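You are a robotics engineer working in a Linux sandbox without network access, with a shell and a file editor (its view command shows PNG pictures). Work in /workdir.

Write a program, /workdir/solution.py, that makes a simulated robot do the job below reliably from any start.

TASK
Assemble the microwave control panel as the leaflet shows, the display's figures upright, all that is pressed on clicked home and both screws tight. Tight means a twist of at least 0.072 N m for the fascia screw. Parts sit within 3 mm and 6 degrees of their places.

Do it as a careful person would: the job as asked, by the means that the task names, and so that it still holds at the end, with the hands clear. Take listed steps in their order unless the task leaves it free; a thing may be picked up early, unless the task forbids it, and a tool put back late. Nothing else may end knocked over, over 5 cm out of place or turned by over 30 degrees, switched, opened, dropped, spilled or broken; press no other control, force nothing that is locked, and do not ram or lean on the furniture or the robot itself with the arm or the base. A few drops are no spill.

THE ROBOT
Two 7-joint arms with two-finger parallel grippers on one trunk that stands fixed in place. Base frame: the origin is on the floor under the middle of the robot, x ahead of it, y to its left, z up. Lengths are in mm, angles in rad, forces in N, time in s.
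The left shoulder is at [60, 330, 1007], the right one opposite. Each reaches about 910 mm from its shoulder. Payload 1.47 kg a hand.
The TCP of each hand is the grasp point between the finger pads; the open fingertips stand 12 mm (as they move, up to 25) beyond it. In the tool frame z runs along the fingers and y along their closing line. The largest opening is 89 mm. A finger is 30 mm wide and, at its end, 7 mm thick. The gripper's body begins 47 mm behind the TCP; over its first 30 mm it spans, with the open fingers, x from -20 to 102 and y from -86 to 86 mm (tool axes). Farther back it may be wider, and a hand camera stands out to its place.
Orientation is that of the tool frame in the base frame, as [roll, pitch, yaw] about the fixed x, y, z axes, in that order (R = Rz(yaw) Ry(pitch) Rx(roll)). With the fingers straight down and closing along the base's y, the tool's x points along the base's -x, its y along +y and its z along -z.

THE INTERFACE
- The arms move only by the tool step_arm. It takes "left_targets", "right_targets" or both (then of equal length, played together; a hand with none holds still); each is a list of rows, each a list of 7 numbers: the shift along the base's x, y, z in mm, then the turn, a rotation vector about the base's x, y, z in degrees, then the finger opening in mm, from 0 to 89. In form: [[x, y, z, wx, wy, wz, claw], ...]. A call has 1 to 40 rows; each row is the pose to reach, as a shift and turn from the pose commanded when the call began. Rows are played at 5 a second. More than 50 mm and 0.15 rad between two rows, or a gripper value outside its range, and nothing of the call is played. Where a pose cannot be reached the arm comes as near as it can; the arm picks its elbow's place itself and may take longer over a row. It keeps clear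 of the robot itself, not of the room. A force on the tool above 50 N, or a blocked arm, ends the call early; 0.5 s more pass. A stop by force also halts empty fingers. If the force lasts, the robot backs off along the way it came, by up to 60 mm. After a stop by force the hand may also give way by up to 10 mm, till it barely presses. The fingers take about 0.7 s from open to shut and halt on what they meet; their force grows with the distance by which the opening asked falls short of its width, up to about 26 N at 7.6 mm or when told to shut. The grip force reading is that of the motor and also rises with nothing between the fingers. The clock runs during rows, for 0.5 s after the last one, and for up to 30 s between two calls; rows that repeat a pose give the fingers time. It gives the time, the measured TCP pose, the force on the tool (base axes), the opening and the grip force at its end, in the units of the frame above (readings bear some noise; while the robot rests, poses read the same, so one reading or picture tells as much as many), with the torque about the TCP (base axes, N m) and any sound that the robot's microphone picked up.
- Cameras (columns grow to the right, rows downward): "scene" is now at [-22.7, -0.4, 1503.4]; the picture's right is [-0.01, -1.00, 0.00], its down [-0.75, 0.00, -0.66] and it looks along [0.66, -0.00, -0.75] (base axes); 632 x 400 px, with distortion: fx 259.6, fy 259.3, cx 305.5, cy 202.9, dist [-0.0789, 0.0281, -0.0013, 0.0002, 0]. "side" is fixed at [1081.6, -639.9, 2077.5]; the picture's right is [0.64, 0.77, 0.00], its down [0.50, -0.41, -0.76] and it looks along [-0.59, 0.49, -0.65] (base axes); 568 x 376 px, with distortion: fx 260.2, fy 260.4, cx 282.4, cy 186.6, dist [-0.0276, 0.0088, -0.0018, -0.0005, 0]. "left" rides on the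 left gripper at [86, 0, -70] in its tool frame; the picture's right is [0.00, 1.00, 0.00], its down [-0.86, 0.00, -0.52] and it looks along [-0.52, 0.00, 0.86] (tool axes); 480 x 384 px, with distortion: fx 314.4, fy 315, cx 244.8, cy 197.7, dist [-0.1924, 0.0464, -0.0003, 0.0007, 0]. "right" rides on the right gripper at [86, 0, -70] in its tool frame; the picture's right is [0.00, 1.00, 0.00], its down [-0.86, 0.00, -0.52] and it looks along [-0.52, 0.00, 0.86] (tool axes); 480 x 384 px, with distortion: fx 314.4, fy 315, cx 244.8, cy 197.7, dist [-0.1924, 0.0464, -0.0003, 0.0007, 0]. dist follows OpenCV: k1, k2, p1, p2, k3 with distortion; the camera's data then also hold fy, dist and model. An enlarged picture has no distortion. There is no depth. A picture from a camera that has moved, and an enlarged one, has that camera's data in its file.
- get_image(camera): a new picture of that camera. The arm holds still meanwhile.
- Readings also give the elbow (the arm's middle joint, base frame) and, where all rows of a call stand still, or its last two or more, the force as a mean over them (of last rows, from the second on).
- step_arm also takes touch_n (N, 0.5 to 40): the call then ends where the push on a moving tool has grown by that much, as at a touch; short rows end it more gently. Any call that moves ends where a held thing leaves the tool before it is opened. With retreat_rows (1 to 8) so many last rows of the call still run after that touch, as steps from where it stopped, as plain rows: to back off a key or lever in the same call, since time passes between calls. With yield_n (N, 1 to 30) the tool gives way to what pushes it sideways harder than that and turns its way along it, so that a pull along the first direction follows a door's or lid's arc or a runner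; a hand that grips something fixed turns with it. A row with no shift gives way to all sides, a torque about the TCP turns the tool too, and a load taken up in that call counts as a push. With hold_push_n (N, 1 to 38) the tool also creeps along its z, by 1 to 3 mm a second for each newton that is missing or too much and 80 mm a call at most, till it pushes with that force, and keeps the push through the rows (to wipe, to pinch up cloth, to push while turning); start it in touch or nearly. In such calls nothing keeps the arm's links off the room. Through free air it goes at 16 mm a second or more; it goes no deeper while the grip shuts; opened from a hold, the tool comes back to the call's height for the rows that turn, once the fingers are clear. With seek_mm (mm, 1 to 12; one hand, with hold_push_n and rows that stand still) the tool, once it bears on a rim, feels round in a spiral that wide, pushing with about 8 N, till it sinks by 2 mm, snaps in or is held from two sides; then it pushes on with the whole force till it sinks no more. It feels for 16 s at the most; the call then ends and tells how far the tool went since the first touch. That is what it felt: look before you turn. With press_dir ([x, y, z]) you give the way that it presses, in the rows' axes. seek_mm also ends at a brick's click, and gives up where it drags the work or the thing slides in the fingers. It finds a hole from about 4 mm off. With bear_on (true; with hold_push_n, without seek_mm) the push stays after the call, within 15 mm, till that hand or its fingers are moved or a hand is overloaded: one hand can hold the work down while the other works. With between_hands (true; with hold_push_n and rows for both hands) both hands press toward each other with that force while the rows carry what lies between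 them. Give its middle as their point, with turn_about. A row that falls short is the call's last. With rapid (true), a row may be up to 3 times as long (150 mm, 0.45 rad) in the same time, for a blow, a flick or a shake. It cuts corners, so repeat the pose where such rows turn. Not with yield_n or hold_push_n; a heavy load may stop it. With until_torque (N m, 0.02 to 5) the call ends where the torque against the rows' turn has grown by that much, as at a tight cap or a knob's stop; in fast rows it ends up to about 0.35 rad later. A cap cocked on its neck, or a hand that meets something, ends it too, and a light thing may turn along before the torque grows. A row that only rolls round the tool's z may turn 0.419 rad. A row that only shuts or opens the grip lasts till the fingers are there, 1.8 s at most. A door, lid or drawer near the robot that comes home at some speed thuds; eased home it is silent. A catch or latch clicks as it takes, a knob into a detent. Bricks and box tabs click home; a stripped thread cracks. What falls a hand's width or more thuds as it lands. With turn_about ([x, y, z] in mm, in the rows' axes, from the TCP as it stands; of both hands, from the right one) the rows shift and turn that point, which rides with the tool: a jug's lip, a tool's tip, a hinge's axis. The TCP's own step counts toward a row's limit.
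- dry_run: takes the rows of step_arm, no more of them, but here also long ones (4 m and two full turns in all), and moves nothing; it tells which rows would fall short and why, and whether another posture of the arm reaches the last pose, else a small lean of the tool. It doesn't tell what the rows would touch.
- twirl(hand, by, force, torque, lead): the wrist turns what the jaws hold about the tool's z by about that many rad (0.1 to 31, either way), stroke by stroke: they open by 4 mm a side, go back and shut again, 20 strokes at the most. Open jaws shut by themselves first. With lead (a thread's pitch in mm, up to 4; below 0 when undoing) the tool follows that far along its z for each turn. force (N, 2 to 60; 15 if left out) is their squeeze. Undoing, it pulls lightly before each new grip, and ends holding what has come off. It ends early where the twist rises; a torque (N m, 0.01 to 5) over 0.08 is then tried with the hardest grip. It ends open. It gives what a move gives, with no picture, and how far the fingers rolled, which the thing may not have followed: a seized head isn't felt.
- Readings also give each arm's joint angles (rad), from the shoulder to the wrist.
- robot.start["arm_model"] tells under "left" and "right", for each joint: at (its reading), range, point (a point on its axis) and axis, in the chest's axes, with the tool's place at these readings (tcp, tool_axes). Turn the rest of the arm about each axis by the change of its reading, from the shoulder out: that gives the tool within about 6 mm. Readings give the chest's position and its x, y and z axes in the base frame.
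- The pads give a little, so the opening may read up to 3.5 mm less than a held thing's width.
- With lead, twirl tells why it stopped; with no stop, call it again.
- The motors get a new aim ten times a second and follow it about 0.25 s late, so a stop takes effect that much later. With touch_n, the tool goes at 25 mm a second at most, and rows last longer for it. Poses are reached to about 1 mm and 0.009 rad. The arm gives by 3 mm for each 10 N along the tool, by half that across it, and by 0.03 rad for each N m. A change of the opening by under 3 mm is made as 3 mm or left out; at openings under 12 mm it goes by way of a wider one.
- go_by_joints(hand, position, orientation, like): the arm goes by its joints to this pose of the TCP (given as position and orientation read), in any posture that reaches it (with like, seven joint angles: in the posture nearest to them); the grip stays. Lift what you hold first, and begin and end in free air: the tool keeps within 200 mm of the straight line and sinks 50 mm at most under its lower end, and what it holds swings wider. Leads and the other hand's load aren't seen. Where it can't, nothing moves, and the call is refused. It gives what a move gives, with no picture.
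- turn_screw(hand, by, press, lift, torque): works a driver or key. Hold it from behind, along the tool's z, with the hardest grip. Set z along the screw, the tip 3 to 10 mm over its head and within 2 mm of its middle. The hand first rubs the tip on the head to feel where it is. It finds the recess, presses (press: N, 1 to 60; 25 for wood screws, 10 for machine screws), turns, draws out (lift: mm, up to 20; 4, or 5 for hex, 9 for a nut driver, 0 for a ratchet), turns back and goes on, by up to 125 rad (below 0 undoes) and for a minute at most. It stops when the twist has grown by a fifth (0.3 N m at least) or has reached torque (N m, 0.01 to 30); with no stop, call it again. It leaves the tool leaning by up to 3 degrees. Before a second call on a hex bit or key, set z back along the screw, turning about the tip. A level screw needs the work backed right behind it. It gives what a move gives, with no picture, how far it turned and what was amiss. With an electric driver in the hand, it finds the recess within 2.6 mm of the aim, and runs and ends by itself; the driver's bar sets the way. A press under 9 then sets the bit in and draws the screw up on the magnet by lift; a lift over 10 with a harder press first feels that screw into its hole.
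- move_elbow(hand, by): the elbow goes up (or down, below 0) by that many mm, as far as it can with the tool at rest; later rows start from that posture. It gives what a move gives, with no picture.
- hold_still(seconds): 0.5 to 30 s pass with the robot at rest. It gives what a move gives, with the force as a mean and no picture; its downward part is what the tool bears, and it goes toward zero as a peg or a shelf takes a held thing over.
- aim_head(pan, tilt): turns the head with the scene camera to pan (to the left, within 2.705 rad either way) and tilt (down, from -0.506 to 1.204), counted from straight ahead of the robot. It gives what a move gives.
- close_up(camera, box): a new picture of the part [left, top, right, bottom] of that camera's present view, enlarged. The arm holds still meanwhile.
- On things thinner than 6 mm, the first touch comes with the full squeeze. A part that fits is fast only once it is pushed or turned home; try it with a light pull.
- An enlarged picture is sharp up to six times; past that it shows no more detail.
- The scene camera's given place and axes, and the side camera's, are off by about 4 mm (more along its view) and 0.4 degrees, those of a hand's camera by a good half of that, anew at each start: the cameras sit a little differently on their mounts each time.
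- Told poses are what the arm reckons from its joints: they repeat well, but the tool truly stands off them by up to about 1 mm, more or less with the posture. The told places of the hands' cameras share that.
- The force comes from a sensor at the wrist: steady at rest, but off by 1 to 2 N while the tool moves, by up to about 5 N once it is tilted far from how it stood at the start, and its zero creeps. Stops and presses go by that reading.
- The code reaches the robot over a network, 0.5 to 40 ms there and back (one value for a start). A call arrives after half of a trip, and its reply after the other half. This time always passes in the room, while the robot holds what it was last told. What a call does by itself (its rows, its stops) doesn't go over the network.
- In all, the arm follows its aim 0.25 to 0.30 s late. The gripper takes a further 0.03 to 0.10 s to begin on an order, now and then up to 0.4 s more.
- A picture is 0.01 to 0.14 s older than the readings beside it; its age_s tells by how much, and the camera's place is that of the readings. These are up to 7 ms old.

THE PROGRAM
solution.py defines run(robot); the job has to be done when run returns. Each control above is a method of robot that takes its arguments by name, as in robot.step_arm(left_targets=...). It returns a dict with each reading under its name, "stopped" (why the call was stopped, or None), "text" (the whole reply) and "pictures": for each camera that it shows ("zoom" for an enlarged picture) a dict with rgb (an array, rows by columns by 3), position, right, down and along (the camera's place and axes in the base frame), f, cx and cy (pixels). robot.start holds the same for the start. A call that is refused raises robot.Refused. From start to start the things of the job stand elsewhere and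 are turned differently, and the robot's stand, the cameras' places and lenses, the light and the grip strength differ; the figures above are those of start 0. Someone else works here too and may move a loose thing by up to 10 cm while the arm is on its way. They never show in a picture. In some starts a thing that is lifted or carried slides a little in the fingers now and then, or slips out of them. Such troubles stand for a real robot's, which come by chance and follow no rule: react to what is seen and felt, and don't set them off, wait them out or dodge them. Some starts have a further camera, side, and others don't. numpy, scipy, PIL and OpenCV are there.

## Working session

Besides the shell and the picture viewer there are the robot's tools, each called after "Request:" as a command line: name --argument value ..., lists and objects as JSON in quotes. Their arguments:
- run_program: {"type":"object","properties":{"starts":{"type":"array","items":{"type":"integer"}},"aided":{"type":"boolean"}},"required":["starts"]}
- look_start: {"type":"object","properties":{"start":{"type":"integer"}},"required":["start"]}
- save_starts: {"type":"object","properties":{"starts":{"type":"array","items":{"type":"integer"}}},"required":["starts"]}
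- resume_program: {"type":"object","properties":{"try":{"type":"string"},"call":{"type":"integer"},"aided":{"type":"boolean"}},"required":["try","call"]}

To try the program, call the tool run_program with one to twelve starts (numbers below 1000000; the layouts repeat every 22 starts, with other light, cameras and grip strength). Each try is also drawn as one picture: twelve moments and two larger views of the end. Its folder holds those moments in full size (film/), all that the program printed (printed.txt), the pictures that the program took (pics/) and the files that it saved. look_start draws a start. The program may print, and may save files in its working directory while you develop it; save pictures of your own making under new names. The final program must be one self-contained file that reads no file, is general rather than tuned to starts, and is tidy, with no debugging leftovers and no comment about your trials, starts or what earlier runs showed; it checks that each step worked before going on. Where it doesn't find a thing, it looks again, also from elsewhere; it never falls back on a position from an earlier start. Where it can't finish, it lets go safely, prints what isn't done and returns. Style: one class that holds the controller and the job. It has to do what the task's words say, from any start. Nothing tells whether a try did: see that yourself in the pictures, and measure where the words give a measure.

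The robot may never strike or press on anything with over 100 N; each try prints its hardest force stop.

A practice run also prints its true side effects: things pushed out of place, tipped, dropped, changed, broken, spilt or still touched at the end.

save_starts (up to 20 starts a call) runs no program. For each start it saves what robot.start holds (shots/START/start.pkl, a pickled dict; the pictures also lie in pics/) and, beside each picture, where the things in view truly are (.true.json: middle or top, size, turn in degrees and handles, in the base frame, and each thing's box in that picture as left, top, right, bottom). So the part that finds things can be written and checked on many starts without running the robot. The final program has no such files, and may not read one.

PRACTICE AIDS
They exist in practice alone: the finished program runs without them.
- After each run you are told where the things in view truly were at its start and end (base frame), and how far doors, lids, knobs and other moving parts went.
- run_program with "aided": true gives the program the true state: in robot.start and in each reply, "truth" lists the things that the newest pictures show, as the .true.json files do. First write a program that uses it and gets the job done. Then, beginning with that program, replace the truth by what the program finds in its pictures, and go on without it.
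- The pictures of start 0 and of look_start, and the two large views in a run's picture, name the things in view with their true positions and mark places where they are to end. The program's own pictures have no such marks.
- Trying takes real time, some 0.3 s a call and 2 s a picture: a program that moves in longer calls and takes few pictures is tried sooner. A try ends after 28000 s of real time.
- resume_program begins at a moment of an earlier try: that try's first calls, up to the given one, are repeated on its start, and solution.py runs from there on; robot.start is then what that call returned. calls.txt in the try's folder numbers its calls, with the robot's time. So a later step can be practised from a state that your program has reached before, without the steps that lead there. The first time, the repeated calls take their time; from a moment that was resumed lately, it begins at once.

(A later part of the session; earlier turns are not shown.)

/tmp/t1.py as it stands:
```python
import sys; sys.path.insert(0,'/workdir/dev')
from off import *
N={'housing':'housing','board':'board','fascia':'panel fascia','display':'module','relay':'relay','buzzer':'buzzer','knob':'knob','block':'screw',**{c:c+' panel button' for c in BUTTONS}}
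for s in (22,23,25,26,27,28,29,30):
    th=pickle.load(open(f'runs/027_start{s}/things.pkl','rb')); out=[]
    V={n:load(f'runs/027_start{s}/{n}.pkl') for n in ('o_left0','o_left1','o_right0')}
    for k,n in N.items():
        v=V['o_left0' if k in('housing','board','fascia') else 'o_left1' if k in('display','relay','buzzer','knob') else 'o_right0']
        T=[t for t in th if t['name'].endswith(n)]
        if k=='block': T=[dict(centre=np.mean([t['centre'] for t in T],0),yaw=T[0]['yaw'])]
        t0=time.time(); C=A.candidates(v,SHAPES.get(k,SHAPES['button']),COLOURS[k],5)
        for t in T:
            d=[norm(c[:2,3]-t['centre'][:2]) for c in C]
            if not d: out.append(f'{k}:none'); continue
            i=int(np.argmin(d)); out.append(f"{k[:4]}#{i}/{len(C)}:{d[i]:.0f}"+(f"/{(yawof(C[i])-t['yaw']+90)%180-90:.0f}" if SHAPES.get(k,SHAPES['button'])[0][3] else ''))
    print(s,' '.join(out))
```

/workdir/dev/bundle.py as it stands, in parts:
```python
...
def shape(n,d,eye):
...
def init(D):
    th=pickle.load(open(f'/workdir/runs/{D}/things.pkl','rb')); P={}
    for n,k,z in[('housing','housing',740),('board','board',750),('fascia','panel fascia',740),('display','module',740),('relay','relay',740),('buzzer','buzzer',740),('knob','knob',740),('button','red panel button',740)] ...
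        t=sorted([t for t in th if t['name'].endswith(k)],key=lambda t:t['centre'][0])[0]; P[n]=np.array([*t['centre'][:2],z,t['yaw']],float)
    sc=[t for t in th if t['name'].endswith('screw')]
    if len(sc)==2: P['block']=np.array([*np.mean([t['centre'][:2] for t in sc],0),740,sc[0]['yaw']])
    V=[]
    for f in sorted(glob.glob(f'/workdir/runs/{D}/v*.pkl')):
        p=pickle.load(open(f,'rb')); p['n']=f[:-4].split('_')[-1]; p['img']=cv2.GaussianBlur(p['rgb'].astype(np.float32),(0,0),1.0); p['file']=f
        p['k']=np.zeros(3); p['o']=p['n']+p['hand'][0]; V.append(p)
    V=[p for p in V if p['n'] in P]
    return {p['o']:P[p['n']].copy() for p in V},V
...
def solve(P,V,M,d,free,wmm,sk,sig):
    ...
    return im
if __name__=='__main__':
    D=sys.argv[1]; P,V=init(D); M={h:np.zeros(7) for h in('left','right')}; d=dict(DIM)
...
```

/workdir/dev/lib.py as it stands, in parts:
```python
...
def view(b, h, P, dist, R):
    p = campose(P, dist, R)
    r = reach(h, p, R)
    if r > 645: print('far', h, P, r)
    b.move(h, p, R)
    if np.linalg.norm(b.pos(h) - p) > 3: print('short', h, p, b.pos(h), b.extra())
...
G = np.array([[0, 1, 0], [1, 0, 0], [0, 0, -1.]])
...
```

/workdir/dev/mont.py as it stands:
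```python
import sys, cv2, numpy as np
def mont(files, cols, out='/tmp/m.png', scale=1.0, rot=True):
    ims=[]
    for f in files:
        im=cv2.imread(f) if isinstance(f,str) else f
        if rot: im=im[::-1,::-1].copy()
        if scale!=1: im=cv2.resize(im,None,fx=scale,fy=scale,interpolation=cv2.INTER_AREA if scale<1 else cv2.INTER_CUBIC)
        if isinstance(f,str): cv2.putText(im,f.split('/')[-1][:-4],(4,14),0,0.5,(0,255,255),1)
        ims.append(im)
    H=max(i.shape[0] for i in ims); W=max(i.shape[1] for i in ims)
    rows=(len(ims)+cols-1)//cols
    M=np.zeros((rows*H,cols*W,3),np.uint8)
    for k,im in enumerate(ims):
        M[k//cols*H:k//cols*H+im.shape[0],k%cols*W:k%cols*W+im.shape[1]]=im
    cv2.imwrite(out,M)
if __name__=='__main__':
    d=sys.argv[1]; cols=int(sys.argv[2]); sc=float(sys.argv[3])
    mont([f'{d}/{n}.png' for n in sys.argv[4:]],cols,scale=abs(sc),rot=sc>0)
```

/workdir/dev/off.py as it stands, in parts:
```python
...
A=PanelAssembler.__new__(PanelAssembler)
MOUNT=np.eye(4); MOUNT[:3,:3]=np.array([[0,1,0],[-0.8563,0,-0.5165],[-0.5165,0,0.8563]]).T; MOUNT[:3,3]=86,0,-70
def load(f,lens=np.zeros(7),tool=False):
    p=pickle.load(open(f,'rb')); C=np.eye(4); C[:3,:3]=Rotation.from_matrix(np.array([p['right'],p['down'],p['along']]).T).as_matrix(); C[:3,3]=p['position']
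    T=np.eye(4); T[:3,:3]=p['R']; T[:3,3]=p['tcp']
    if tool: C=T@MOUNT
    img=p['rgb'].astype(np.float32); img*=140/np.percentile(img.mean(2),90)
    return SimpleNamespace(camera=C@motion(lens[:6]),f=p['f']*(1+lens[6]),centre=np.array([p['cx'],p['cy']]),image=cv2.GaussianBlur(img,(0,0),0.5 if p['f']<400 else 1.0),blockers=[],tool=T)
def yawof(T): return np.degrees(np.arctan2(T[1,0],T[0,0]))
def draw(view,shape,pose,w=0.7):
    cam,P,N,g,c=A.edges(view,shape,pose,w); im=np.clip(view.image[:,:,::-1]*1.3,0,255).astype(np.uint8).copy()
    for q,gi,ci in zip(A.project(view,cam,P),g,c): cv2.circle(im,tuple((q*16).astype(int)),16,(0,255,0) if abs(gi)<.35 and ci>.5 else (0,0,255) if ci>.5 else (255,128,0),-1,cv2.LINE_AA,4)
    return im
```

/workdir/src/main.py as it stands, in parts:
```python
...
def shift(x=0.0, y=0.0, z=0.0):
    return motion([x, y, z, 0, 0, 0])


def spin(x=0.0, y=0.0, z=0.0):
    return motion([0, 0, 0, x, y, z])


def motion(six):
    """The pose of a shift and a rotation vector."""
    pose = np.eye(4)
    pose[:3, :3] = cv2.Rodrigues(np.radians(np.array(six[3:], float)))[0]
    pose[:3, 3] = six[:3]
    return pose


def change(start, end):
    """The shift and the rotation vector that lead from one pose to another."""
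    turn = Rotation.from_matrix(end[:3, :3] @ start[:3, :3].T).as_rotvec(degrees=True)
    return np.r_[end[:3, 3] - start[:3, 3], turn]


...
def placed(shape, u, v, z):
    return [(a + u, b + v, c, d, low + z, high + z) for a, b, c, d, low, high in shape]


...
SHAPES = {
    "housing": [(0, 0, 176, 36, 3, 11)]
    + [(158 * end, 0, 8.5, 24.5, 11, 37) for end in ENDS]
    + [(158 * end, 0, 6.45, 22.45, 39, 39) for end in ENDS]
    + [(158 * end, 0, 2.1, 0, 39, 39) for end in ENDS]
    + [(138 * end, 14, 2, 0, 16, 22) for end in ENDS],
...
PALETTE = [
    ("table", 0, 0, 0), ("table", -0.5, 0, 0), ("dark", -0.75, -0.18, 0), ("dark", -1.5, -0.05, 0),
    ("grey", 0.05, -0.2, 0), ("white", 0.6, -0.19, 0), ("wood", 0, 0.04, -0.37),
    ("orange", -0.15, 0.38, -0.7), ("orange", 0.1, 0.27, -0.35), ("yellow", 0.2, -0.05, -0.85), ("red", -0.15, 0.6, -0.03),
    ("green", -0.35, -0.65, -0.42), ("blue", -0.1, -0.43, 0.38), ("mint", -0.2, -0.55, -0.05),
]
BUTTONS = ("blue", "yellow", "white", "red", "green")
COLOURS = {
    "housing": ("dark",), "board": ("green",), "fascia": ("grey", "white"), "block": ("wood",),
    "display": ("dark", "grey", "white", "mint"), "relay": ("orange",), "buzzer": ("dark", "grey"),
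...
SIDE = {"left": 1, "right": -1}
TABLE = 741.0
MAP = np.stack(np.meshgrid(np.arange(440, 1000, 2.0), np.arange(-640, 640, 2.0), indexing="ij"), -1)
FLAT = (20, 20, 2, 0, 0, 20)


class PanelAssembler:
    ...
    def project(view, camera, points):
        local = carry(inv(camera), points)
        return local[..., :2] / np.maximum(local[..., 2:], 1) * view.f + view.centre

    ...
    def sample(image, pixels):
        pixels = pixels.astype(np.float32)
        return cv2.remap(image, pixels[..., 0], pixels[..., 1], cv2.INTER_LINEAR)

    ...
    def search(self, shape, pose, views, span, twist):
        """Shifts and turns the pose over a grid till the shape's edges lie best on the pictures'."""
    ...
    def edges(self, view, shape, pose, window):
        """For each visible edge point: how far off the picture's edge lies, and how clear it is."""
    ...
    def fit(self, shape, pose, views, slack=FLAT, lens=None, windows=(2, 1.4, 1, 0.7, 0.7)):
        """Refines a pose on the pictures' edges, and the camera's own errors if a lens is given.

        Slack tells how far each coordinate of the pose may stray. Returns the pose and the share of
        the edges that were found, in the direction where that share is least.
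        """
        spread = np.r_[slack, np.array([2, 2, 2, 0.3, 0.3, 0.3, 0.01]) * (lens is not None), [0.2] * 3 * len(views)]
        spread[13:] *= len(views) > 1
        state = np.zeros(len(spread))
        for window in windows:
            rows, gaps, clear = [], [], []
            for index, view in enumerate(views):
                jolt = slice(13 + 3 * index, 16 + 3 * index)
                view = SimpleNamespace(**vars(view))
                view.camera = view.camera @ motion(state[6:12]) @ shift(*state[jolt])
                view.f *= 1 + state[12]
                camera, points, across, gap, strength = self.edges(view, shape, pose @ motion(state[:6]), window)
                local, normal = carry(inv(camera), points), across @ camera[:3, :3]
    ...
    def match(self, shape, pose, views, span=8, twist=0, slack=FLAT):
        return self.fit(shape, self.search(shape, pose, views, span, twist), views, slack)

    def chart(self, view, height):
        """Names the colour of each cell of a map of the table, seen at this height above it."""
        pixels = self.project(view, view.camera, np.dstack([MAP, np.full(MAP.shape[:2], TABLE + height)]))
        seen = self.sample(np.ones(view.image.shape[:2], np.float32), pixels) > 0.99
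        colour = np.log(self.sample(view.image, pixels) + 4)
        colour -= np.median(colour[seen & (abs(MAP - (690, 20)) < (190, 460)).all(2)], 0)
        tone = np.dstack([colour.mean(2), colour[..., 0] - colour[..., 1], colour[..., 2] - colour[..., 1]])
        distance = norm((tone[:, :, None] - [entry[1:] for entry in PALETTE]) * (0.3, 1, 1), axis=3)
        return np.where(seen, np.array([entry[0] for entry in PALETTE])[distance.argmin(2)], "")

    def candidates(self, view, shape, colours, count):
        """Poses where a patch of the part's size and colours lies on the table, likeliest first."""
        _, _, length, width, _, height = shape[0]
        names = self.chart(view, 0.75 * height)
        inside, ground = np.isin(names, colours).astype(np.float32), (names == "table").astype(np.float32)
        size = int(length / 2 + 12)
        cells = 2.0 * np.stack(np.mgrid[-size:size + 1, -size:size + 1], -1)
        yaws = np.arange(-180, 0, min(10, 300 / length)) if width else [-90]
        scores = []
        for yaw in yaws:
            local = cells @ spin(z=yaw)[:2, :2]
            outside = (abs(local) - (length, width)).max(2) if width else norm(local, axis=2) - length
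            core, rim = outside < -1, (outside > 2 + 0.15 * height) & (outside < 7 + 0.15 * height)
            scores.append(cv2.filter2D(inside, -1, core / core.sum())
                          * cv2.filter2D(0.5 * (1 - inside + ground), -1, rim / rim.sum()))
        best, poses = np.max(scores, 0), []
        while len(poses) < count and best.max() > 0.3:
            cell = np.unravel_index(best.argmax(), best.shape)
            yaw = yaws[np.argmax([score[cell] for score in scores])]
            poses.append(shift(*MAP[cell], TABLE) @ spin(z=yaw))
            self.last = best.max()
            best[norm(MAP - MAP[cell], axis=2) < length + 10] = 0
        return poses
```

View /tmp/m.png

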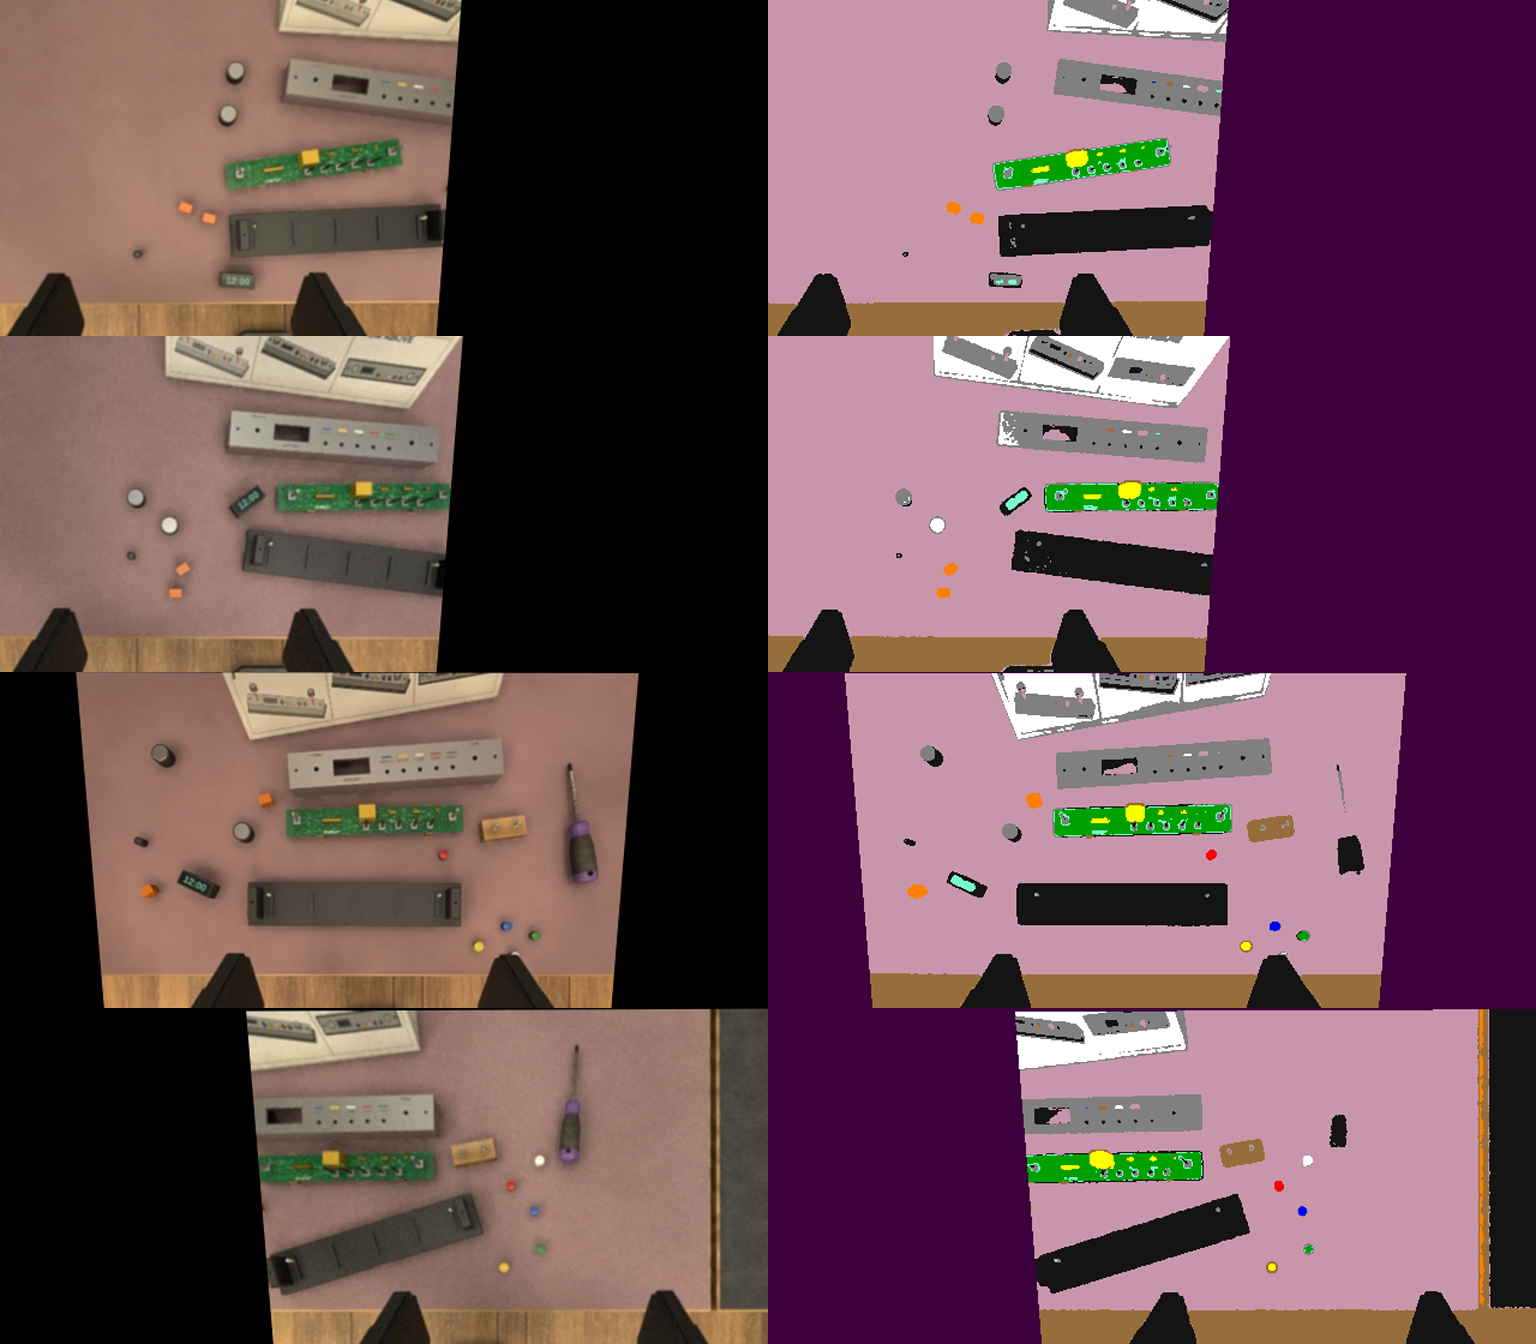

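```bash
cd /workdir; python3 - <<'E'
s=open('src/main.py').read()
a=s.index('    def chart(self'); b=s.index('    def candidates(self')
s=s[:a]+'''    def chart(self, view, height):
        """Names the colour of each cell of a map of the table, seen at this height above it."""
        pixels = self.project(view, view.camera, np.dstack([MAP, np.full(MAP.shape[:2], TABLE + height)]))
        seen = self.sample(np.ones(view.image.shape[:2], np.float32), pixels) > 0.99
        tone = np.log(self.sample(view.image, pixels) + 4) @ TONE
        tone -= np.median(tone[seen & (abs(MAP - (690, 20)) < (190, 460)).all(2)], 0)
        bare = (seen & (norm(tone, axis=2) < 0.1)).astype(np.float32)[..., None]
        blurred = cv2.blur(np.dstack([tone * bare, bare]), (41, 41))
        tone -= blurred[..., :3] / (blurred[..., 3:] + 0.02)
        samples = np.array([entry[1:] for entry in PALETTE]) * (0.3, 1, 1)
        nearest = (2 * tone @ samples.T - (samples ** 2).sum(1)).argmax(2)
        return np.where(seen, np.array([entry[0] for entry in PALETTE])[nearest], "")

'''+s[b:]
s=s.replace('("table", -0.5, 0, 0), ("dark", -0.75, -0.18, 0), ("dark", -1.5, -0.05, 0)','("table", -0.22, 0, 0), ("dark", -0.6, -0.16, 0), ("dark", -1.1, -0.03, 0)')
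s=s.replace('("mint", -0.2, -0.55, -0.05),\n]','("mint", -0.2, -0.55, -0.05),\n    ("violet", -0.3, 0, 0.35),\n]\nTONE = np.float32([[0.1, 1, 0], [0.1, -1, -1], [0.1, 0, 1]])')
s=s.replace('"board": ("green",)','"board": ("green", "mint", "yellow")').replace('300 / length','450 / length')
open('src/main.py','w').write(s)
E
time python3 /tmp/t1.py
cat > /tmp/t3.py <<'E'
import sys; sys.path.insert(0,'/workdir/dev')
from off import *
from mont import mont
ims=[]
for s in (22,23,25,26,27,28,29,30):
    th=pickle.load(open(f'runs/027_start{s}/things.pkl','rb')); H=[t for t in th if 'housing' in t['name']][0]
    for h in SIDE:
      for tool in (0,1):
        P0=shift(*H['centre'][:2],741)@spin(z=H['yaw']); P=P0@motion([3,-3,0,0,0,0.7]); lens=np.zeros(7); t0=time.time()
        L=lambda: [load(f'runs/027_start{s}/c_{h}{i}.pkl',lens,tool) for i in range(7)]
        V=L(); P=A.search(SHAPES['housing'],P,V,8,2)
        P,q=A.fit(SHAPES['housing'],P,V,(20,20,2,0,0,20),lens,(3,2.5,2,1.4,1,0.7,0.7))
        V=L(); e=np.array([change(P,A.fit(SHAPES['housing'],P,[v],(20,20,0,0,0,0))[0])[:2] for v in V]); qs=[A.fit(SHAPES['housing'],P,[v],(20,20,0,0,0,20))[1] for v in V]
        end=shift(-SIDE[h]*158)
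        print(s,h[0],tool,'lens',lens*[1,1,1,1,1,1,100],'off',change(P0@end,P@end)[[0,1,2,5]],'q %.2f %.2f'%(q,min(qs)),'scatter %.2f'%np.sqrt((e**2).mean()),'%.1f'%(time.time()-t0))
      if s in(22,29) : ims+=[draw(V[i],SHAPES['housing'],P) for i in (0,3,6)]
mont(ims,4,scale=0.8,rot=False)
E
python3 /tmp/t3.py
```

```text
22 hous#0/3:4/-1 boar#0/3:6/1 fasc#0/3:6/0 disp#0/5:4/0 rela#1/2:2/-10 rela#0/2:3/-10 buzz#0/5:3 knob#0/5:2 knob#1/5:4 bloc#0/5:2/-4 blue#0/1:3 yell#0/3:3 whit#0/5:1 red#0/1:2 gree#0/5:1
23 hous#0/4:1/-0 boar#0/3:4/-1 fasc#0/4:4/1 disp#0/5:3/3 rela#1/2:3/2 rela#0/2:3/21 buzz#0/5:1 knob#0/5:2 knob#1/5:2 bloc#0/5:0/-2 blue#0/1:1 yell#0/4:3 whit#0/5:3 red#0/1:3 gree#0/5:1
25 hous#0/4:2/-1 boar#0/3:18/1 fasc#0/3:9/1 disp#0/5:3/-4 rela#1/2:5/1 rela#0/2:3/-1 buzz#0/5:3 knob#0/5:2 knob#1/5:4 bloc#0/5:0/2 blue#0/1:1 yell#0/5:1 whit#0/5:1 red#0/1:1 gree#0/5:1
26 hous#0/3:2/-0 boar#0/3:2/0 fasc#0/4:3/-1 disp#0/5:3/-2 rela#0/2:4/10 rela#1/2:6/1 buzz#0/5:5 knob#1/5:8 knob#0/5:2 bloc#0/5:2/3 blue#0/1:4 yell#0/4:3 whit#0/5:4 red#0/1:2 gree#0/5:3
27 hous#0/4:4/-1 boar#0/3:7/1 fasc#0/3:4/0 disp#0/5:2/5 rela#0/2:2/-25 rela#1/2:2/-20 buzz#0/5:3 knob#1/5:5 knob#0/5:7 bloc#0/5:3/2 blue#0/1:3 yell#0/4:2 whit#0/5:2 red#0/1:2 gree#0/5:3
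28 hous#0/3:4/-1 boar#0/3:3/-2 fasc#0/4:3/-1 disp#0/5:9/3 rela#1/2:4/5 rela#0/2:2/-2 buzz#0/5:2 knob#0/5:3 knob#1/5:4 bloc#0/5:2/2 blue#0/1:3 yell#0/4:2 whit#0/5:0 red#0/1:1 gree#0/5:2
29 hous#0/3:3/0 boar#0/3:3/-2 fasc#0/5:5/-1 disp#0/5:2/0 rela#1/2:4/-18 rela#0/2:4/-19 buzz#0/5:6 knob#0/5:4 knob#1/5:6 bloc#0/5:3/0 blue#0/1:3 yell#0/4:1 whit#0/5:4 red#0/1:4 gree#0/5:3
30 hous#0/3:3/-0 boar#0/3:8/0 fasc#0/4:7/0 disp#0/5:4/-1 rela#1/2:4/-9 rela#0/2:1/-2 buzz#0/5:1 knob#1/5:3 knob#0/5:2 bloc#0/5:4/2 blue#0/1:4 yell#0/4:4 whit#0/5:4 red#0/1:3 gree#0/5:5
22 l 0 lens [-1.36 -0.69 -3.84 -0.3  -0.09 -0.04 -0.14] off [-2.05 -0.49 -0.54  0.51] q 0.75 0.47 scatter 0.14 0.9
22 l 1 lens [-1.4  -0.44 -3.44 -0.35 -0.08 -0.11 -0.26] off [-1.35 -0.47 -0.9   0.6 ] q 0.75 0.47 scatter 0.15 0.8
22 r 0 lens [ 0.41 -0.72  1.98  0.15 -0.18  0.25 -0.15] off [0.61 0.61 0.72 0.39] q 0.84 0.47 scatter 0.16 0.9
22 r 1 lens [ 0.24 -0.5   1.94  0.08 -0.14  0.23 -0.01] off [ 0.87  0.01 -1.62  0.4 ] q 0.84 0.45 scatter 0.10 0.9
23 l 0 lens [ 0.69 -0.19 -0.58  0.11 -0.12  0.04 -0.11] off [-0.6  -0.12 -0.68  0.44] q 0.77 0.48 scatter 0.16 0.8
23 l 1 lens [ 0.42  0.34 -0.57  0.1  -0.01 -0.   -0.04] off [-1.3   0.21 -0.99  0.58] q 0.77 0.48 scatter 0.08 0.9
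23 r 0 lens [-1.   -0.52  2.1   0.17 -0.05  0.19  0.32] off [ 1.86 -0.66  1.19  0.55] q 0.78 0.50 scatter 0.12 0.9
23 r 1 lens [-1.29 -0.18  2.27  0.09  0.03  0.12  0.12] off [ 1.59  0.35 -0.54  0.68] q 0.77 0.46 scatter 0.14 0.9
25 l 0 lens [ 0.21 -0.11  5.11  0.15 -0.27 -0.32  0.29] off [ 1.57 -1.63 -1.78  0.03] q 0.51 0.10 scatter 0.34 0.9
25 l 1 lens [ 0.67 -0.01  5.52 -0.01 -0.32 -0.35 -0.06] off [ 2.14 -2.29 -1.42 -0.06] q 0.49 0.11 scatter 0.45 0.8
25 r 0 lens [-0.35 -0.53  0.66 -0.12  0.02  0.03  0.03] off [-0.2  0.9  1.4 -0. ] q 0.77 0.57 scatter 0.20 1.5
25 r 1 lens [-0.43 -0.05  0.88 -0.18  0.06 -0.01 -0.09] off [-0.4   0.25 -0.65 -0.06] q 0.77 0.55 scatter 0.19 1.5
26 l 0 lens [ 1.85 -0.2  -2.41  0.27 -0.13 -0.15 -0.22] off [ 0.37  1.06 -1.15 -0.34] q 0.80 0.48 scatter 0.17 1.3
26 l 1 lens [ 1.86  0.12 -2.2   0.26 -0.16 -0.12 -0.19] off [ 0.66  1.32 -1.66 -0.34] q 0.80 0.45 scatter 0.14 1.3
26 r 0 lens [-0.12  1.51  0.37 -0.11  0.01 -0.   -0.25] off [-2.13  1.72  0.31 -0.45] q 0.81 0.42 scatter 0.21 1.4
26 r 1 lens [-0.17  0.05  0.35 -0.43  0.06 -0.06 -0.43] off [-0.66  1.55 -1.49 -0.24] q 0.69 0.42 scatter 0.65 1.5
27 l 0 lens [ 1.54  0.76  0.72  0.1  -0.05  0.1   0.19] off [ 0.38  1.04 -0.23 -0.25] q 0.75 0.45 scatter 0.18 1.1
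27 l 1 lens [ 1.59  1.03  0.92  0.03 -0.03  0.12  0.14] off [ 0.65  0.62 -0.39 -0.31] q 0.74 0.45 scatter 0.16 1.1
27 r 0 lens [-0.9  -0.6  -1.36 -0.06  0.18 -0.1  -0.03] off [-1.15  0.75  1.78 -0.25] q 0.79 0.49 scatter 0.16 1.3
27 r 1 lens [-0.78 -0.17 -1.28 -0.08  0.19 -0.1  -0.11] off [-1.49  0.37  0.21 -0.33] q 0.80 0.49 scatter 0.14 1.3
28 l 0 lens [ 0.17 -0.09 -5.34 -0.07  0.09 -0.02  0.39] off [-1.14  1.51 -0.42 -0.34] q 0.59 0.26 scatter 0.31 1.0
28 l 1 lens [-0.03  0.58 -4.16  0.02  0.15 -0.07  0.07] off [-1.84  1.22 -0.96 -0.18] q 0.58 0.29 scatter 0.33 1.0
28 r 0 lens [-0.32  0.12 -3.22 -0.01  0.   -0.18 -0.12] off [-0.11 -0.76  0.17 -0.05] q 0.79 0.47 scatter 0.22 0.8
28 r 1 lens [-0.52  0.7  -2.9  -0.03  0.01 -0.14 -0.25] off [-0.47 -0.15 -1.69 -0.04] q 0.79 0.46 scatter 0.21 0.9
29 l 0 lens [-0.28 -1.64  1.21  0.07 -0.05 -0.17  0.15] off [-1.27 -2.15 -0.83  0.21] q 0.63 0.23 scatter 0.70 1.1
29 l 1 lens [-0.73 -1.43  0.52 -0.03  0.05 -0.15 -0.01] off [-1.65 -1.49 -0.16  0.2 ] q 0.63 0.19 scatter 0.41 1.0
29 r 0 lens [ 0.44  0.92  1.95  0.01 -0.15  0.09 -0.19] off [ 0.88 -2.18  0.72  0.28] q 0.78 0.41 scatter 0.15 1.3
29 r 1 lens [ 0.47  1.5   1.32 -0.08 -0.15  0.05 -0.21] off [ 0.56 -1.44 -0.5   0.32] q 0.78 0.40 scatter 0.12 1.3
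30 l 0 lens [-1.11  1.71 -1.32 -0.07  0.11 -0.01 -0.55] off [-0.66  0.12 -0.94  0.38] q 0.78 0.46 scatter 0.27 1.3
30 l 1 lens [-0.21  2.   -2.07 -0.02  0.01 -0.09 -0.37] off [-0.24 -0.97 -0.96  0.39] q 0.66 0.33 scatter 0.53 1.3
30 r 0 lens [ 1.5  -1.28 -0.97 -0.19  0.1  -0.18 -0.25] off [-0.27  0.6   0.36 -0.03] q 0.77 0.46 scatter 0.14 1.3
30 r 1 lens [ 1.88 -0.79 -1.   -0.19  0.02 -0.1  -0.28] off [ 0.05 -0.47 -1.33 -0.17] q 0.76 0.46 scatter 0.09 1.3
real	0m47.855s
user	0m46.536s
sys	0m1.708s
```

View /tmp/m.png

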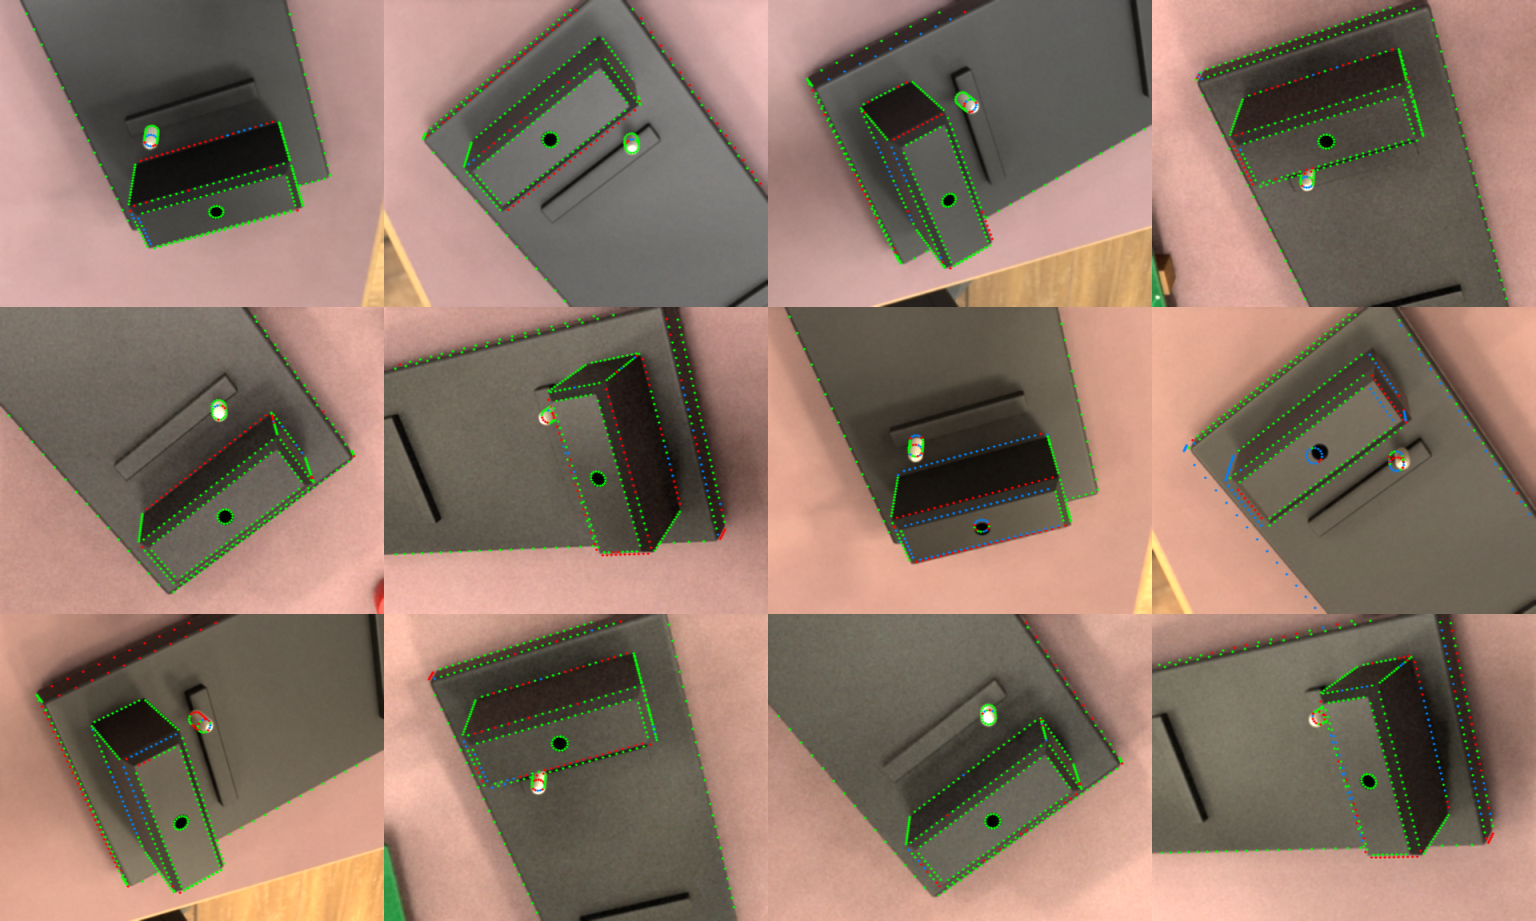

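```bash
cd /workdir; cat > /tmp/t4.py <<'E'
import sys; sys.path.insert(0,'/workdir/dev')
from off import *
for s in (22,29):
    for h in SIDE:
        D=np.array([change(load(f'runs/027_start{s}/c_{h}{i}.pkl',tool=1).camera,load(f'runs/027_start{s}/c_{h}{i}.pkl').camera) for i in range(7)])
        print(s,h,'mean',D.mean(0),'sd',D.std(0))
E
python3 /tmp/t4.py
```

```text
22 left mean [-0.7   0.08  0.32 -0.03  0.07  0.02] sd [0.31 0.18 0.14 0.04 0.04 0.05]
22 right mean [-0.33  0.77  2.21 -0.03  0.06  0.02] sd [0.15 0.35 0.17 0.04 0.03 0.05]
29 left mean [ 0.26 -0.06  0.36 -0.06  0.05  0.01] sd [0.22 0.25 0.13 0.03 0.03 0.03]
29 right mean [ 0.15 -0.67  2.12 -0.05  0.02  0.01] sd [0.23 0.45 0.13 0.04 0.04 0.02]
```

```bash
cd /workdir; python3 - <<'E'
s=open('src/main.py').read()
s=s.replace("""        spread = np.r_[slack, np.array([2, 2, 2, 0.3, 0.3, 0.3, 0.01]) * (lens is not None), [0.2] * 3 * len(views)]
        spread[13:] *= len(views) > 1
        state = np.zeros(len(spread))
""","""        spread = np.r_[slack, LENS_SLACK * (lens is not None), [0.15 * (len(views) > 1)] * 3 * len(views)]
        state = np.concatenate([np.zeros(13)] + [view.jolt for view in views])
""")
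s=s.replace("FLAT = (20, 20, 2, 0, 0, 20)","FLAT = (20, 20, 2, 0, 0, 20)\nLENS_SLACK = np.array([2.5, 2.5, 4, 0.25, 0.25, 0.25, 0.005])").replace("TABLE = 741.0","TABLE = 740.0")
open('src/main.py','w').write(s)
s=open('dev/off.py').read()
s=s.replace("tool=False","tool=True").replace("blockers=[],","blockers=[],jolt=np.zeros(3),")
s+='''
def calib(files,P,shape=SHAPES['housing']):
    lens=np.zeros(7); V=[load(f) for f in files]
    P=A.search(shape,P,V,8,3)
    for v in V: v.jolt=(P[:3,3]-A.search(shape,P,[v],6,0)[:3,3])@v.camera[:3,:3]
    P,q=A.fit(shape,P,V,FLAT,lens); return P,lens,q
'''
open('dev/off.py','w').write(s)
E
cat > dev/dims.py <<'E'
import sys; sys.path.insert(0,'/workdir/dev')
from off import *
import collections
def collect():
    S=collections.defaultdict(list)
    for s in (22,23,25,26,27,28,29,30):
        th=pickle.load(open(f'runs/027_start{s}/things.pkl','rb')); H=[t for t in th if 'housing' in t['name']][0]
        for h in SIDE:
            F=[f'runs/027_start{s}/c_{h}{i}.pkl' for i in range(7)]; P0=shift(*H['centre'][:2],740)@spin(z=H['yaw'])
            P,lens,q=calib(F,P0@motion([3,-3,0,0,0,0.7])); V=[load(f,lens) for f in F]
            e=np.array([change(P,A.fit(SHAPES['housing'],P,[v],(20,20,0,0,0,0))[0])[:2] for v in V]); end=shift(-SIDE[h]*158)
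            print(s,h[0],lens*[1,1,1,1,1,1,100],change(P0@end,P@end)[:3],'q %.2f sc %.2f'%(q,np.sqrt((e**2).mean())))
            S['housing'].append([P,V])
    for D in ('005_start0','005_start2'):
        th=pickle.load(open(f'runs/{D}/things.pkl','rb')); P={}
        for n,k,z in[('housing','housing',740),('board','board',750),('fascia','panel fascia',740),('display','module',740),('relay','relay',740),('buzzer','buzzer',740),('knob','knob',740),('button','red panel button',740)]:
            t=sorted([t for t in th if t['name'].endswith(k)],key=lambda t:t['centre'][0])[0]; P[n]=shift(*t['centre'][:2],z)@spin(z=t['yaw'])
        sc=[t for t in th if t['name'].endswith('screw')]
        if len(sc)==2: P['block']=shift(*np.mean([t['centre'][:2] for t in sc],0),740)@spin(z=sc[0]['yaw'])
        for h in SIDE:
            F=sorted(glob.glob(f'runs/{D}/v*_{h}_housing.pkl'))
            if not F: continue
            _,lens,q=calib(F,P['housing']); print(D,h,lens,q)
            for n in P:
                V=[load(f,lens) for f in sorted(glob.glob(f'runs/{D}/v*_{h}_{n}.pkl'))]
                if V and n!='housing':
                    p,q=A.match(shp(n),P[n],V,6,3); print('  ',n,change(P[n],p)[[0,1,2,5]],'%.2f'%q); S[n].append([p,V])
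    return S
def shp(n): return SHAPES[n] if n!='block' else SHAPES[n]+placed(SHAPES['screw'],18,0,8)+placed(SHAPES['screw'],-18,0,8)
def refine(n,sets):
    sh=np.array(shp(n),float)
    for it in range(4):
        H=np.zeros((len(sh),6,6)); G=np.zeros((len(sh),6)); qs=[]
        for e in sets:
            e[0],q=A.fit(sh,e[0],e[1],(20,20,0.3,0,0,20),windows=(1,.7,.7)); qs.append(q)
            for v in e[1]:
                p=A.fit(sh,e[0],[v],(.15,.15,.05,0,0,0.05),windows=(.7,))[0]
                cam,X,N,g,c=A.edges(v,sh,p,1.0 if it<2 else 0.7)
                for k,(u,w,a,b,z0,z1) in enumerate(sh):
                    d=X[:,:2]-(u,w); on=(abs((abs(d)-(a,b)).max(1) if b else norm(d,axis=1)-a)<1e-6)&(X[:,2]>z0-1e-6)&(X[:,2]<z1+1e-6)
                    t=(X[on,2]-z0)/(z1-z0) if z1>z0 else np.ones(on.sum()); Nn=N[on]; d=d[on]
                    J=np.c_[Nn[:,:2],Nn[:,0]*d[:,0]/a+(0 if b else Nn[:,1]*d[:,1]/a),Nn[:,1]*d[:,1]/b if b else 0*t,Nn[:,2]*(1-t),Nn[:,2]*t]
                    W=c[on]/(1+(g[on]/0.4)**2)**2; H[k]+=(J.T*W)@J; G[k]+=(J.T*W)@g[on]
        for k in range(len(sh)):
            flat=sh[k,4]==sh[k,5]; sh[k]+=np.linalg.solve(H[k]+np.eye(6)*1.0,G[k])
            if flat: sh[k,4]=sh[k,5]
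    print(n,'q %.2f'%np.mean(qs))
    for a,b in zip(np.array(shp(n),float),sh): print('   ',a,b-a)
if __name__=='__main__':
    S=collect(); pickle.dump(S,open('/tmp/sets.pkl','wb'))
    for n in S: refine(n,S[n])
E
python3 dev/dims.py
```

```text
22 l [-1.38 -0.46 -3.95 -0.37 -0.08 -0.11 -0.05] [-1.34 -0.47  0.17] q 0.75 sc 0.14
22 r [ 0.21 -0.55  2.15  0.08 -0.13  0.19 -0.07] [ 0.88  0.03 -0.73] q 0.84 sc 0.10
23 l [ 0.43  0.27 -0.61  0.08 -0.02  0.01 -0.02] [-1.29  0.21  0.  ] q 0.77 sc 0.07
23 r [-1.35 -0.32  2.52  0.06  0.06  0.08  0.03] [1.6  0.36 0.39] q 0.77 sc 0.13
25 l [-2.07  1.99  6.21 -0.1  -0.24 -0.12 -0.18] [-0.22  0.45 -0.24] q 0.78 sc 0.19
25 r [-0.44 -0.1   0.95 -0.19  0.07 -0.01 -0.1 ] [-0.4   0.26  0.29] q 0.77 sc 0.19
26 l [ 1.89  0.11 -2.42  0.25 -0.17 -0.1  -0.1 ] [ 0.67  1.32 -0.63] q 0.80 sc 0.14
26 r [-0.14  1.86  0.23 -0.13  0.01  0.05 -0.1 ] [-1.37  1.47 -0.86] q 0.80 sc 0.16
27 l [ 1.58  0.9   1.05  0.   -0.02  0.12  0.09] [0.65 0.61 0.58] q 0.73 sc 0.15
27 r [-0.74 -0.23 -1.48 -0.1   0.17 -0.1  -0.03] [-1.5   0.38  1.23] q 0.80 sc 0.13
28 l [ 2.21 -1.06 -4.38  0.    0.12 -0.06 -0.05] [-0.05 -1.04 -0.19] q 0.75 sc 0.12
28 r [-0.49  0.69 -3.31 -0.03  0.   -0.14 -0.09] [-0.47 -0.15 -0.65] q 0.78 sc 0.20
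29 l [-1.41 -2.61  1.82 -0.18 -0.02 -0.18 -0.05] [-0.92 -0.85 -0.32] q 0.78 sc 0.18
29 r [ 0.46  1.45  1.28 -0.09 -0.14  0.02 -0.16] [ 0.56 -1.43  0.44] q 0.78 sc 0.12
30 l [-0.73  1.98 -2.41 -0.17 -0.    0.08  0.07] [-0.39 -0.12 -0.19] q 0.81 sc 0.09
30 r [ 1.95 -0.82 -1.2  -0.19  0.01 -0.09 -0.17] [ 0.05 -0.47 -0.37] q 0.76 sc 0.08
005_start0 left [-0.35 -0.06 -0.42  0.01  0.12  0.19 -0.  ] 0.7243213234912192
   board [ 0.78 -0.47  0.17  0.19] 0.78
   display [-0.05  0.02  0.66 -0.21] 0.95
   relay [-0.99 -0.38  0.92  0.39] 0.99
   buzzer [-0.23 -0.11  0.76  0.  ] 0.94
   knob [-0.13 -0.14  1.06  0.  ] 0.82
005_start2 left [ 1.46  1.14 -3.2   0.07  0.17  0.12  0.  ] 0.7288130405460918
   board [-0.14 -0.26  1.79  0.15] 0.72
   fascia [-0.13 -1.27  2.27 -0.35] 0.88
   display [ 0.87 -0.41  1.13 -0.02] 0.93
   relay [-0.03 -0.25  0.84  0.12] 0.97
   buzzer [ 0.55 -1.39  1.8   0.  ] 0.95
   knob [ 0.62 -1.25  1.4   0.  ] 0.87
005_start2 right [-0.2   1.89 -2.58  0.15  0.11  0.04 -0.  ] 0.6954912177197652
   board [0.16 2.34 1.57 0.34] 0.51
   fascia [ 0.9   1.51  1.67 -0.16] 0.58
   button [0.54 1.11 0.35 0.  ] 0.71
   block [ 0.54  0.91 -0.9  -0.33] 0.68
housing q 0.90
    [  0.   0. 176.  36.   3.  11.] [-0.   -0.03  0.03  0.09  0.35 -0.17]
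    [-158.     0.     8.5   24.5   11.    37. ] [ 0.    0.   -0.05 -0.02  1.06 -0.77]
    [158.    0.    8.5  24.5  11.   37. ] [ 0.   -0.01 -0.05 -0.03  1.1  -0.72]
    [-158.      0.      6.45   22.45   39.     39.  ] [0.03 0.02 0.   0.04 0.19 0.19]
    [158.     0.     6.45  22.45  39.    39.  ] [-0.02 -0.    0.01  0.04  0.22  0.22]
    [-158.     0.     2.1    0.    39.    39. ] [0.02 0.01 0.06 0.   0.21 0.21]
    [158.    0.    2.1   0.   39.   39. ] [-0.01 -0.01  0.05  0.    0.23  0.23]
    [-138.   14.    2.    0.   16.   22.] [0.08 0.02 0.1  0.   0.34 1.01]
    [138.  14.   2.   0.  16.  22.] [-0.07  0.01  0.11  0.    0.38  1.13]
board q 0.78
    [  0.    0.  146.   22.    0.    1.6] [ 0.49  0.1   0.41  0.01 -0.43 -0.33]
    [-11.2    8.35  12.9   10.35   1.6   19.3 ] [-0.17  0.09 -0.    0.01  0.23 -0.34]
    [-138.    14.     2.3    0.     1.6    1.6] [ 0.05  0.    0.    0.   -0.01 -0.01]
    [138.   14.    2.3   0.    1.6   1.6] [ 1.01  0.15  0.03  0.   -0.41 -0.41]
    [-126.     0.     6.     6.     1.6    9.6] [ 0.13 -0.04 -0.1  -0.    0.41 -0.32]
    [126.    0.    6.    6.    1.6   9.6] [ 0.81  0.02 -0.04 -0.12 -0.12 -0.5 ]
    [-126.     0.     3.     0.     9.6   34.3] [ 0.13 -0.03 -0.01  0.    0.16  0.02]
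    [126.    0.    3.    0.    9.6  34.3] [ 0.56 -0.   -0.05  0.    0.12 -0.02]
    [-13.  -12.    5.    5.    1.6   5.6] [-0.33 -0.08 -0.05 -0.04 -0.08  0.2 ]
    [ 13.  -12.    5.    5.    1.6   5.6] [-0.33 -0.06 -0.1  -0.06 -0.24  0.23]
    [ 39.  -12.    5.    5.    1.6   5.6] [-0.17 -0.09 -0.18 -0.06 -0.28  0.21]
    [ 65.  -12.    5.    5.    1.6   5.6] [-0.09 -0.04 -0.11 -0.12 -0.19  0.17]
    [ 91.  -12.    5.    5.    1.6   5.6] [-0.    0.02 -0.07 -0.09 -0.2   0.21]
    [-13.  -12.    2.4   0.    5.6  32.2] [-0.4  -0.05 -0.02  0.    0.83  0.31]
    [ 13.  -12.    2.4   0.    5.6  32.2] [-0.3  -0.04  0.01  0.    0.82  0.11]
    [ 39.  -12.    2.4   0.    5.6  32.2] [-0.2  -0.04  0.01  0.    0.8   0.15]
    [ 65.  -12.    2.4   0.    5.6  32.2] [-0.09 -0.03  0.01  0.    0.77  0.06]
    [ 91.  -12.    2.4   0.    5.6  32.2] [ 0.01  0.   -0.01  0.    0.75 -0.04]
    [30.85 11.    5.26  1.8   1.6   7.  ] [-0.1   0.13  0.04 -0.01 -0.41 -0.67]
    [68.6  11.    5.26  1.8   1.6   7.  ] [ 0.2   0.13  0.03  0.01 -0.57 -0.66]
    [-70.    0.   15.8   1.9   1.6   6.1] [ 0.21 -0.18  0.07  0.1  -0.22 -0.11]
    [103.3  12.    2.2   0.    1.6   6.8] [ 0.53  0.15 -0.01  0.   -0.59 -0.54]
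display q 0.96
    [ 0.   0.  27.9 11.9  0.  22.6] [ 0.    0.01  0.11  0.01 -0.43  0.02]
relay q 0.97
    [ 0.   0.   9.9  6.9  0.  16.5] [ 0.01  0.01  0.04  0.04 -0.18  0.05]
buzzer q 0.94
    [ 0.   0.   6.9  0.   0.  13.5] [ 0.    0.    0.04  0.    0.04 -0.08]
    [ 0.   0.   1.2  0.  13.5 13.5] [-0.02  0.01 -0.01  0.    0.23  0.23]
knob q 0.86
    [ 0.   0.  14.8  0.   0.  16.4] [-0.02  0.01  0.09  0.   -0.1  -0.11]
    [ 0.    0.   12.45  0.   16.6  16.6 ] [-0.01  0.    0.01  0.    0.15  0.15]
fascia q 0.81
    [  0.    0.  170.   28.    0.   29.5] [ 0.35  0.23  0.43  0.21 -0.24 -0.39]
    [-70.    0.   29.1  13.1  29.5  29.5] [ 0.18  0.11  0.14  0.06 -0.26 -0.26]
    [-158.     0.     2.6    0.    29.5   29.5] [-0.03  0.04  0.04  0.   -0.09 -0.09]
    [158.    0.    2.6   0.   29.5  29.5] [ 1.06  0.23  0.02  0.   -0.47 -0.47]
    [-126.      0.      3.95    0.     29.5    29.5 ] [ 0.03  0.04  0.06  0.   -0.12 -0.12]
    [126.     0.     3.95   0.    29.5   29.5 ] [ 0.93  0.23  0.08  0.   -0.45 -0.45]
    [-13.   -12.     3.46   0.    29.5   29.5 ] [-0.26  0.14  0.06  0.   -0.48 -0.48]
    [ 13.   -12.     3.46   0.    29.5   29.5 ] [-0.14  0.15  0.09  0.   -0.46 -0.46]
    [ 39.   -12.     3.46   0.    29.5   29.5 ] [-0.27  0.17  0.07  0.   -0.51 -0.51]
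    [ 65.   -12.     3.46   0.    29.5   29.5 ] [-0.19  0.18  0.08  0.   -0.48 -0.48]
    [ 91.   -12.     3.46   0.    29.5   29.5 ] [-0.09  0.17  0.07  0.   -0.46 -0.46]
    [-13.   11.2   7.9   1.5  29.5  29.5] [-0.43  0.14  0.04  0.   -0.16 -0.16]
    [13.  11.2  7.9  1.5 29.5 29.5] [-0.33  0.17  0.15  0.09 -0.2  -0.2 ]
    [39.  11.2  7.9  1.5 29.5 29.5] [-0.26  0.16  0.08  0.1  -0.15 -0.15]
    [65.  11.2  7.9  1.5 29.5 29.5] [-0.15  0.14  0.   -0.06 -0.13 -0.13]
    [91.  11.2  7.9  1.5 29.5 29.5] [-0.08  0.13  0.22 -0.   -0.11 -0.11]
button q 0.96
    [ 0.   0.   7.8  0.   0.  11.3] [ 0.05 -0.02 -0.25  0.    0.13  0.19]
block q 0.77
    [ 0.   0.  35.  16.   0.  17.4] [-0.07 -0.01  0.03  0.04  1.45 -0.16]
    [18.   0.   4.5  0.  22.  24.8] [ 0.18  0.1  -0.1   0.    0.04  0.01]
    [18.   0.   2.5  0.   9.5 22. ] [-0.01  0.05 -0.06  0.    0.    0.  ]
    [-18.    0.    4.5   0.   22.   24.8] [ 0.07  0.05 -0.17  0.   -0.02  0.12]
    [-18.    0.    2.5   0.    9.5  22. ] [-0.05  0.03  0.    0.    0.    0.  ]
```

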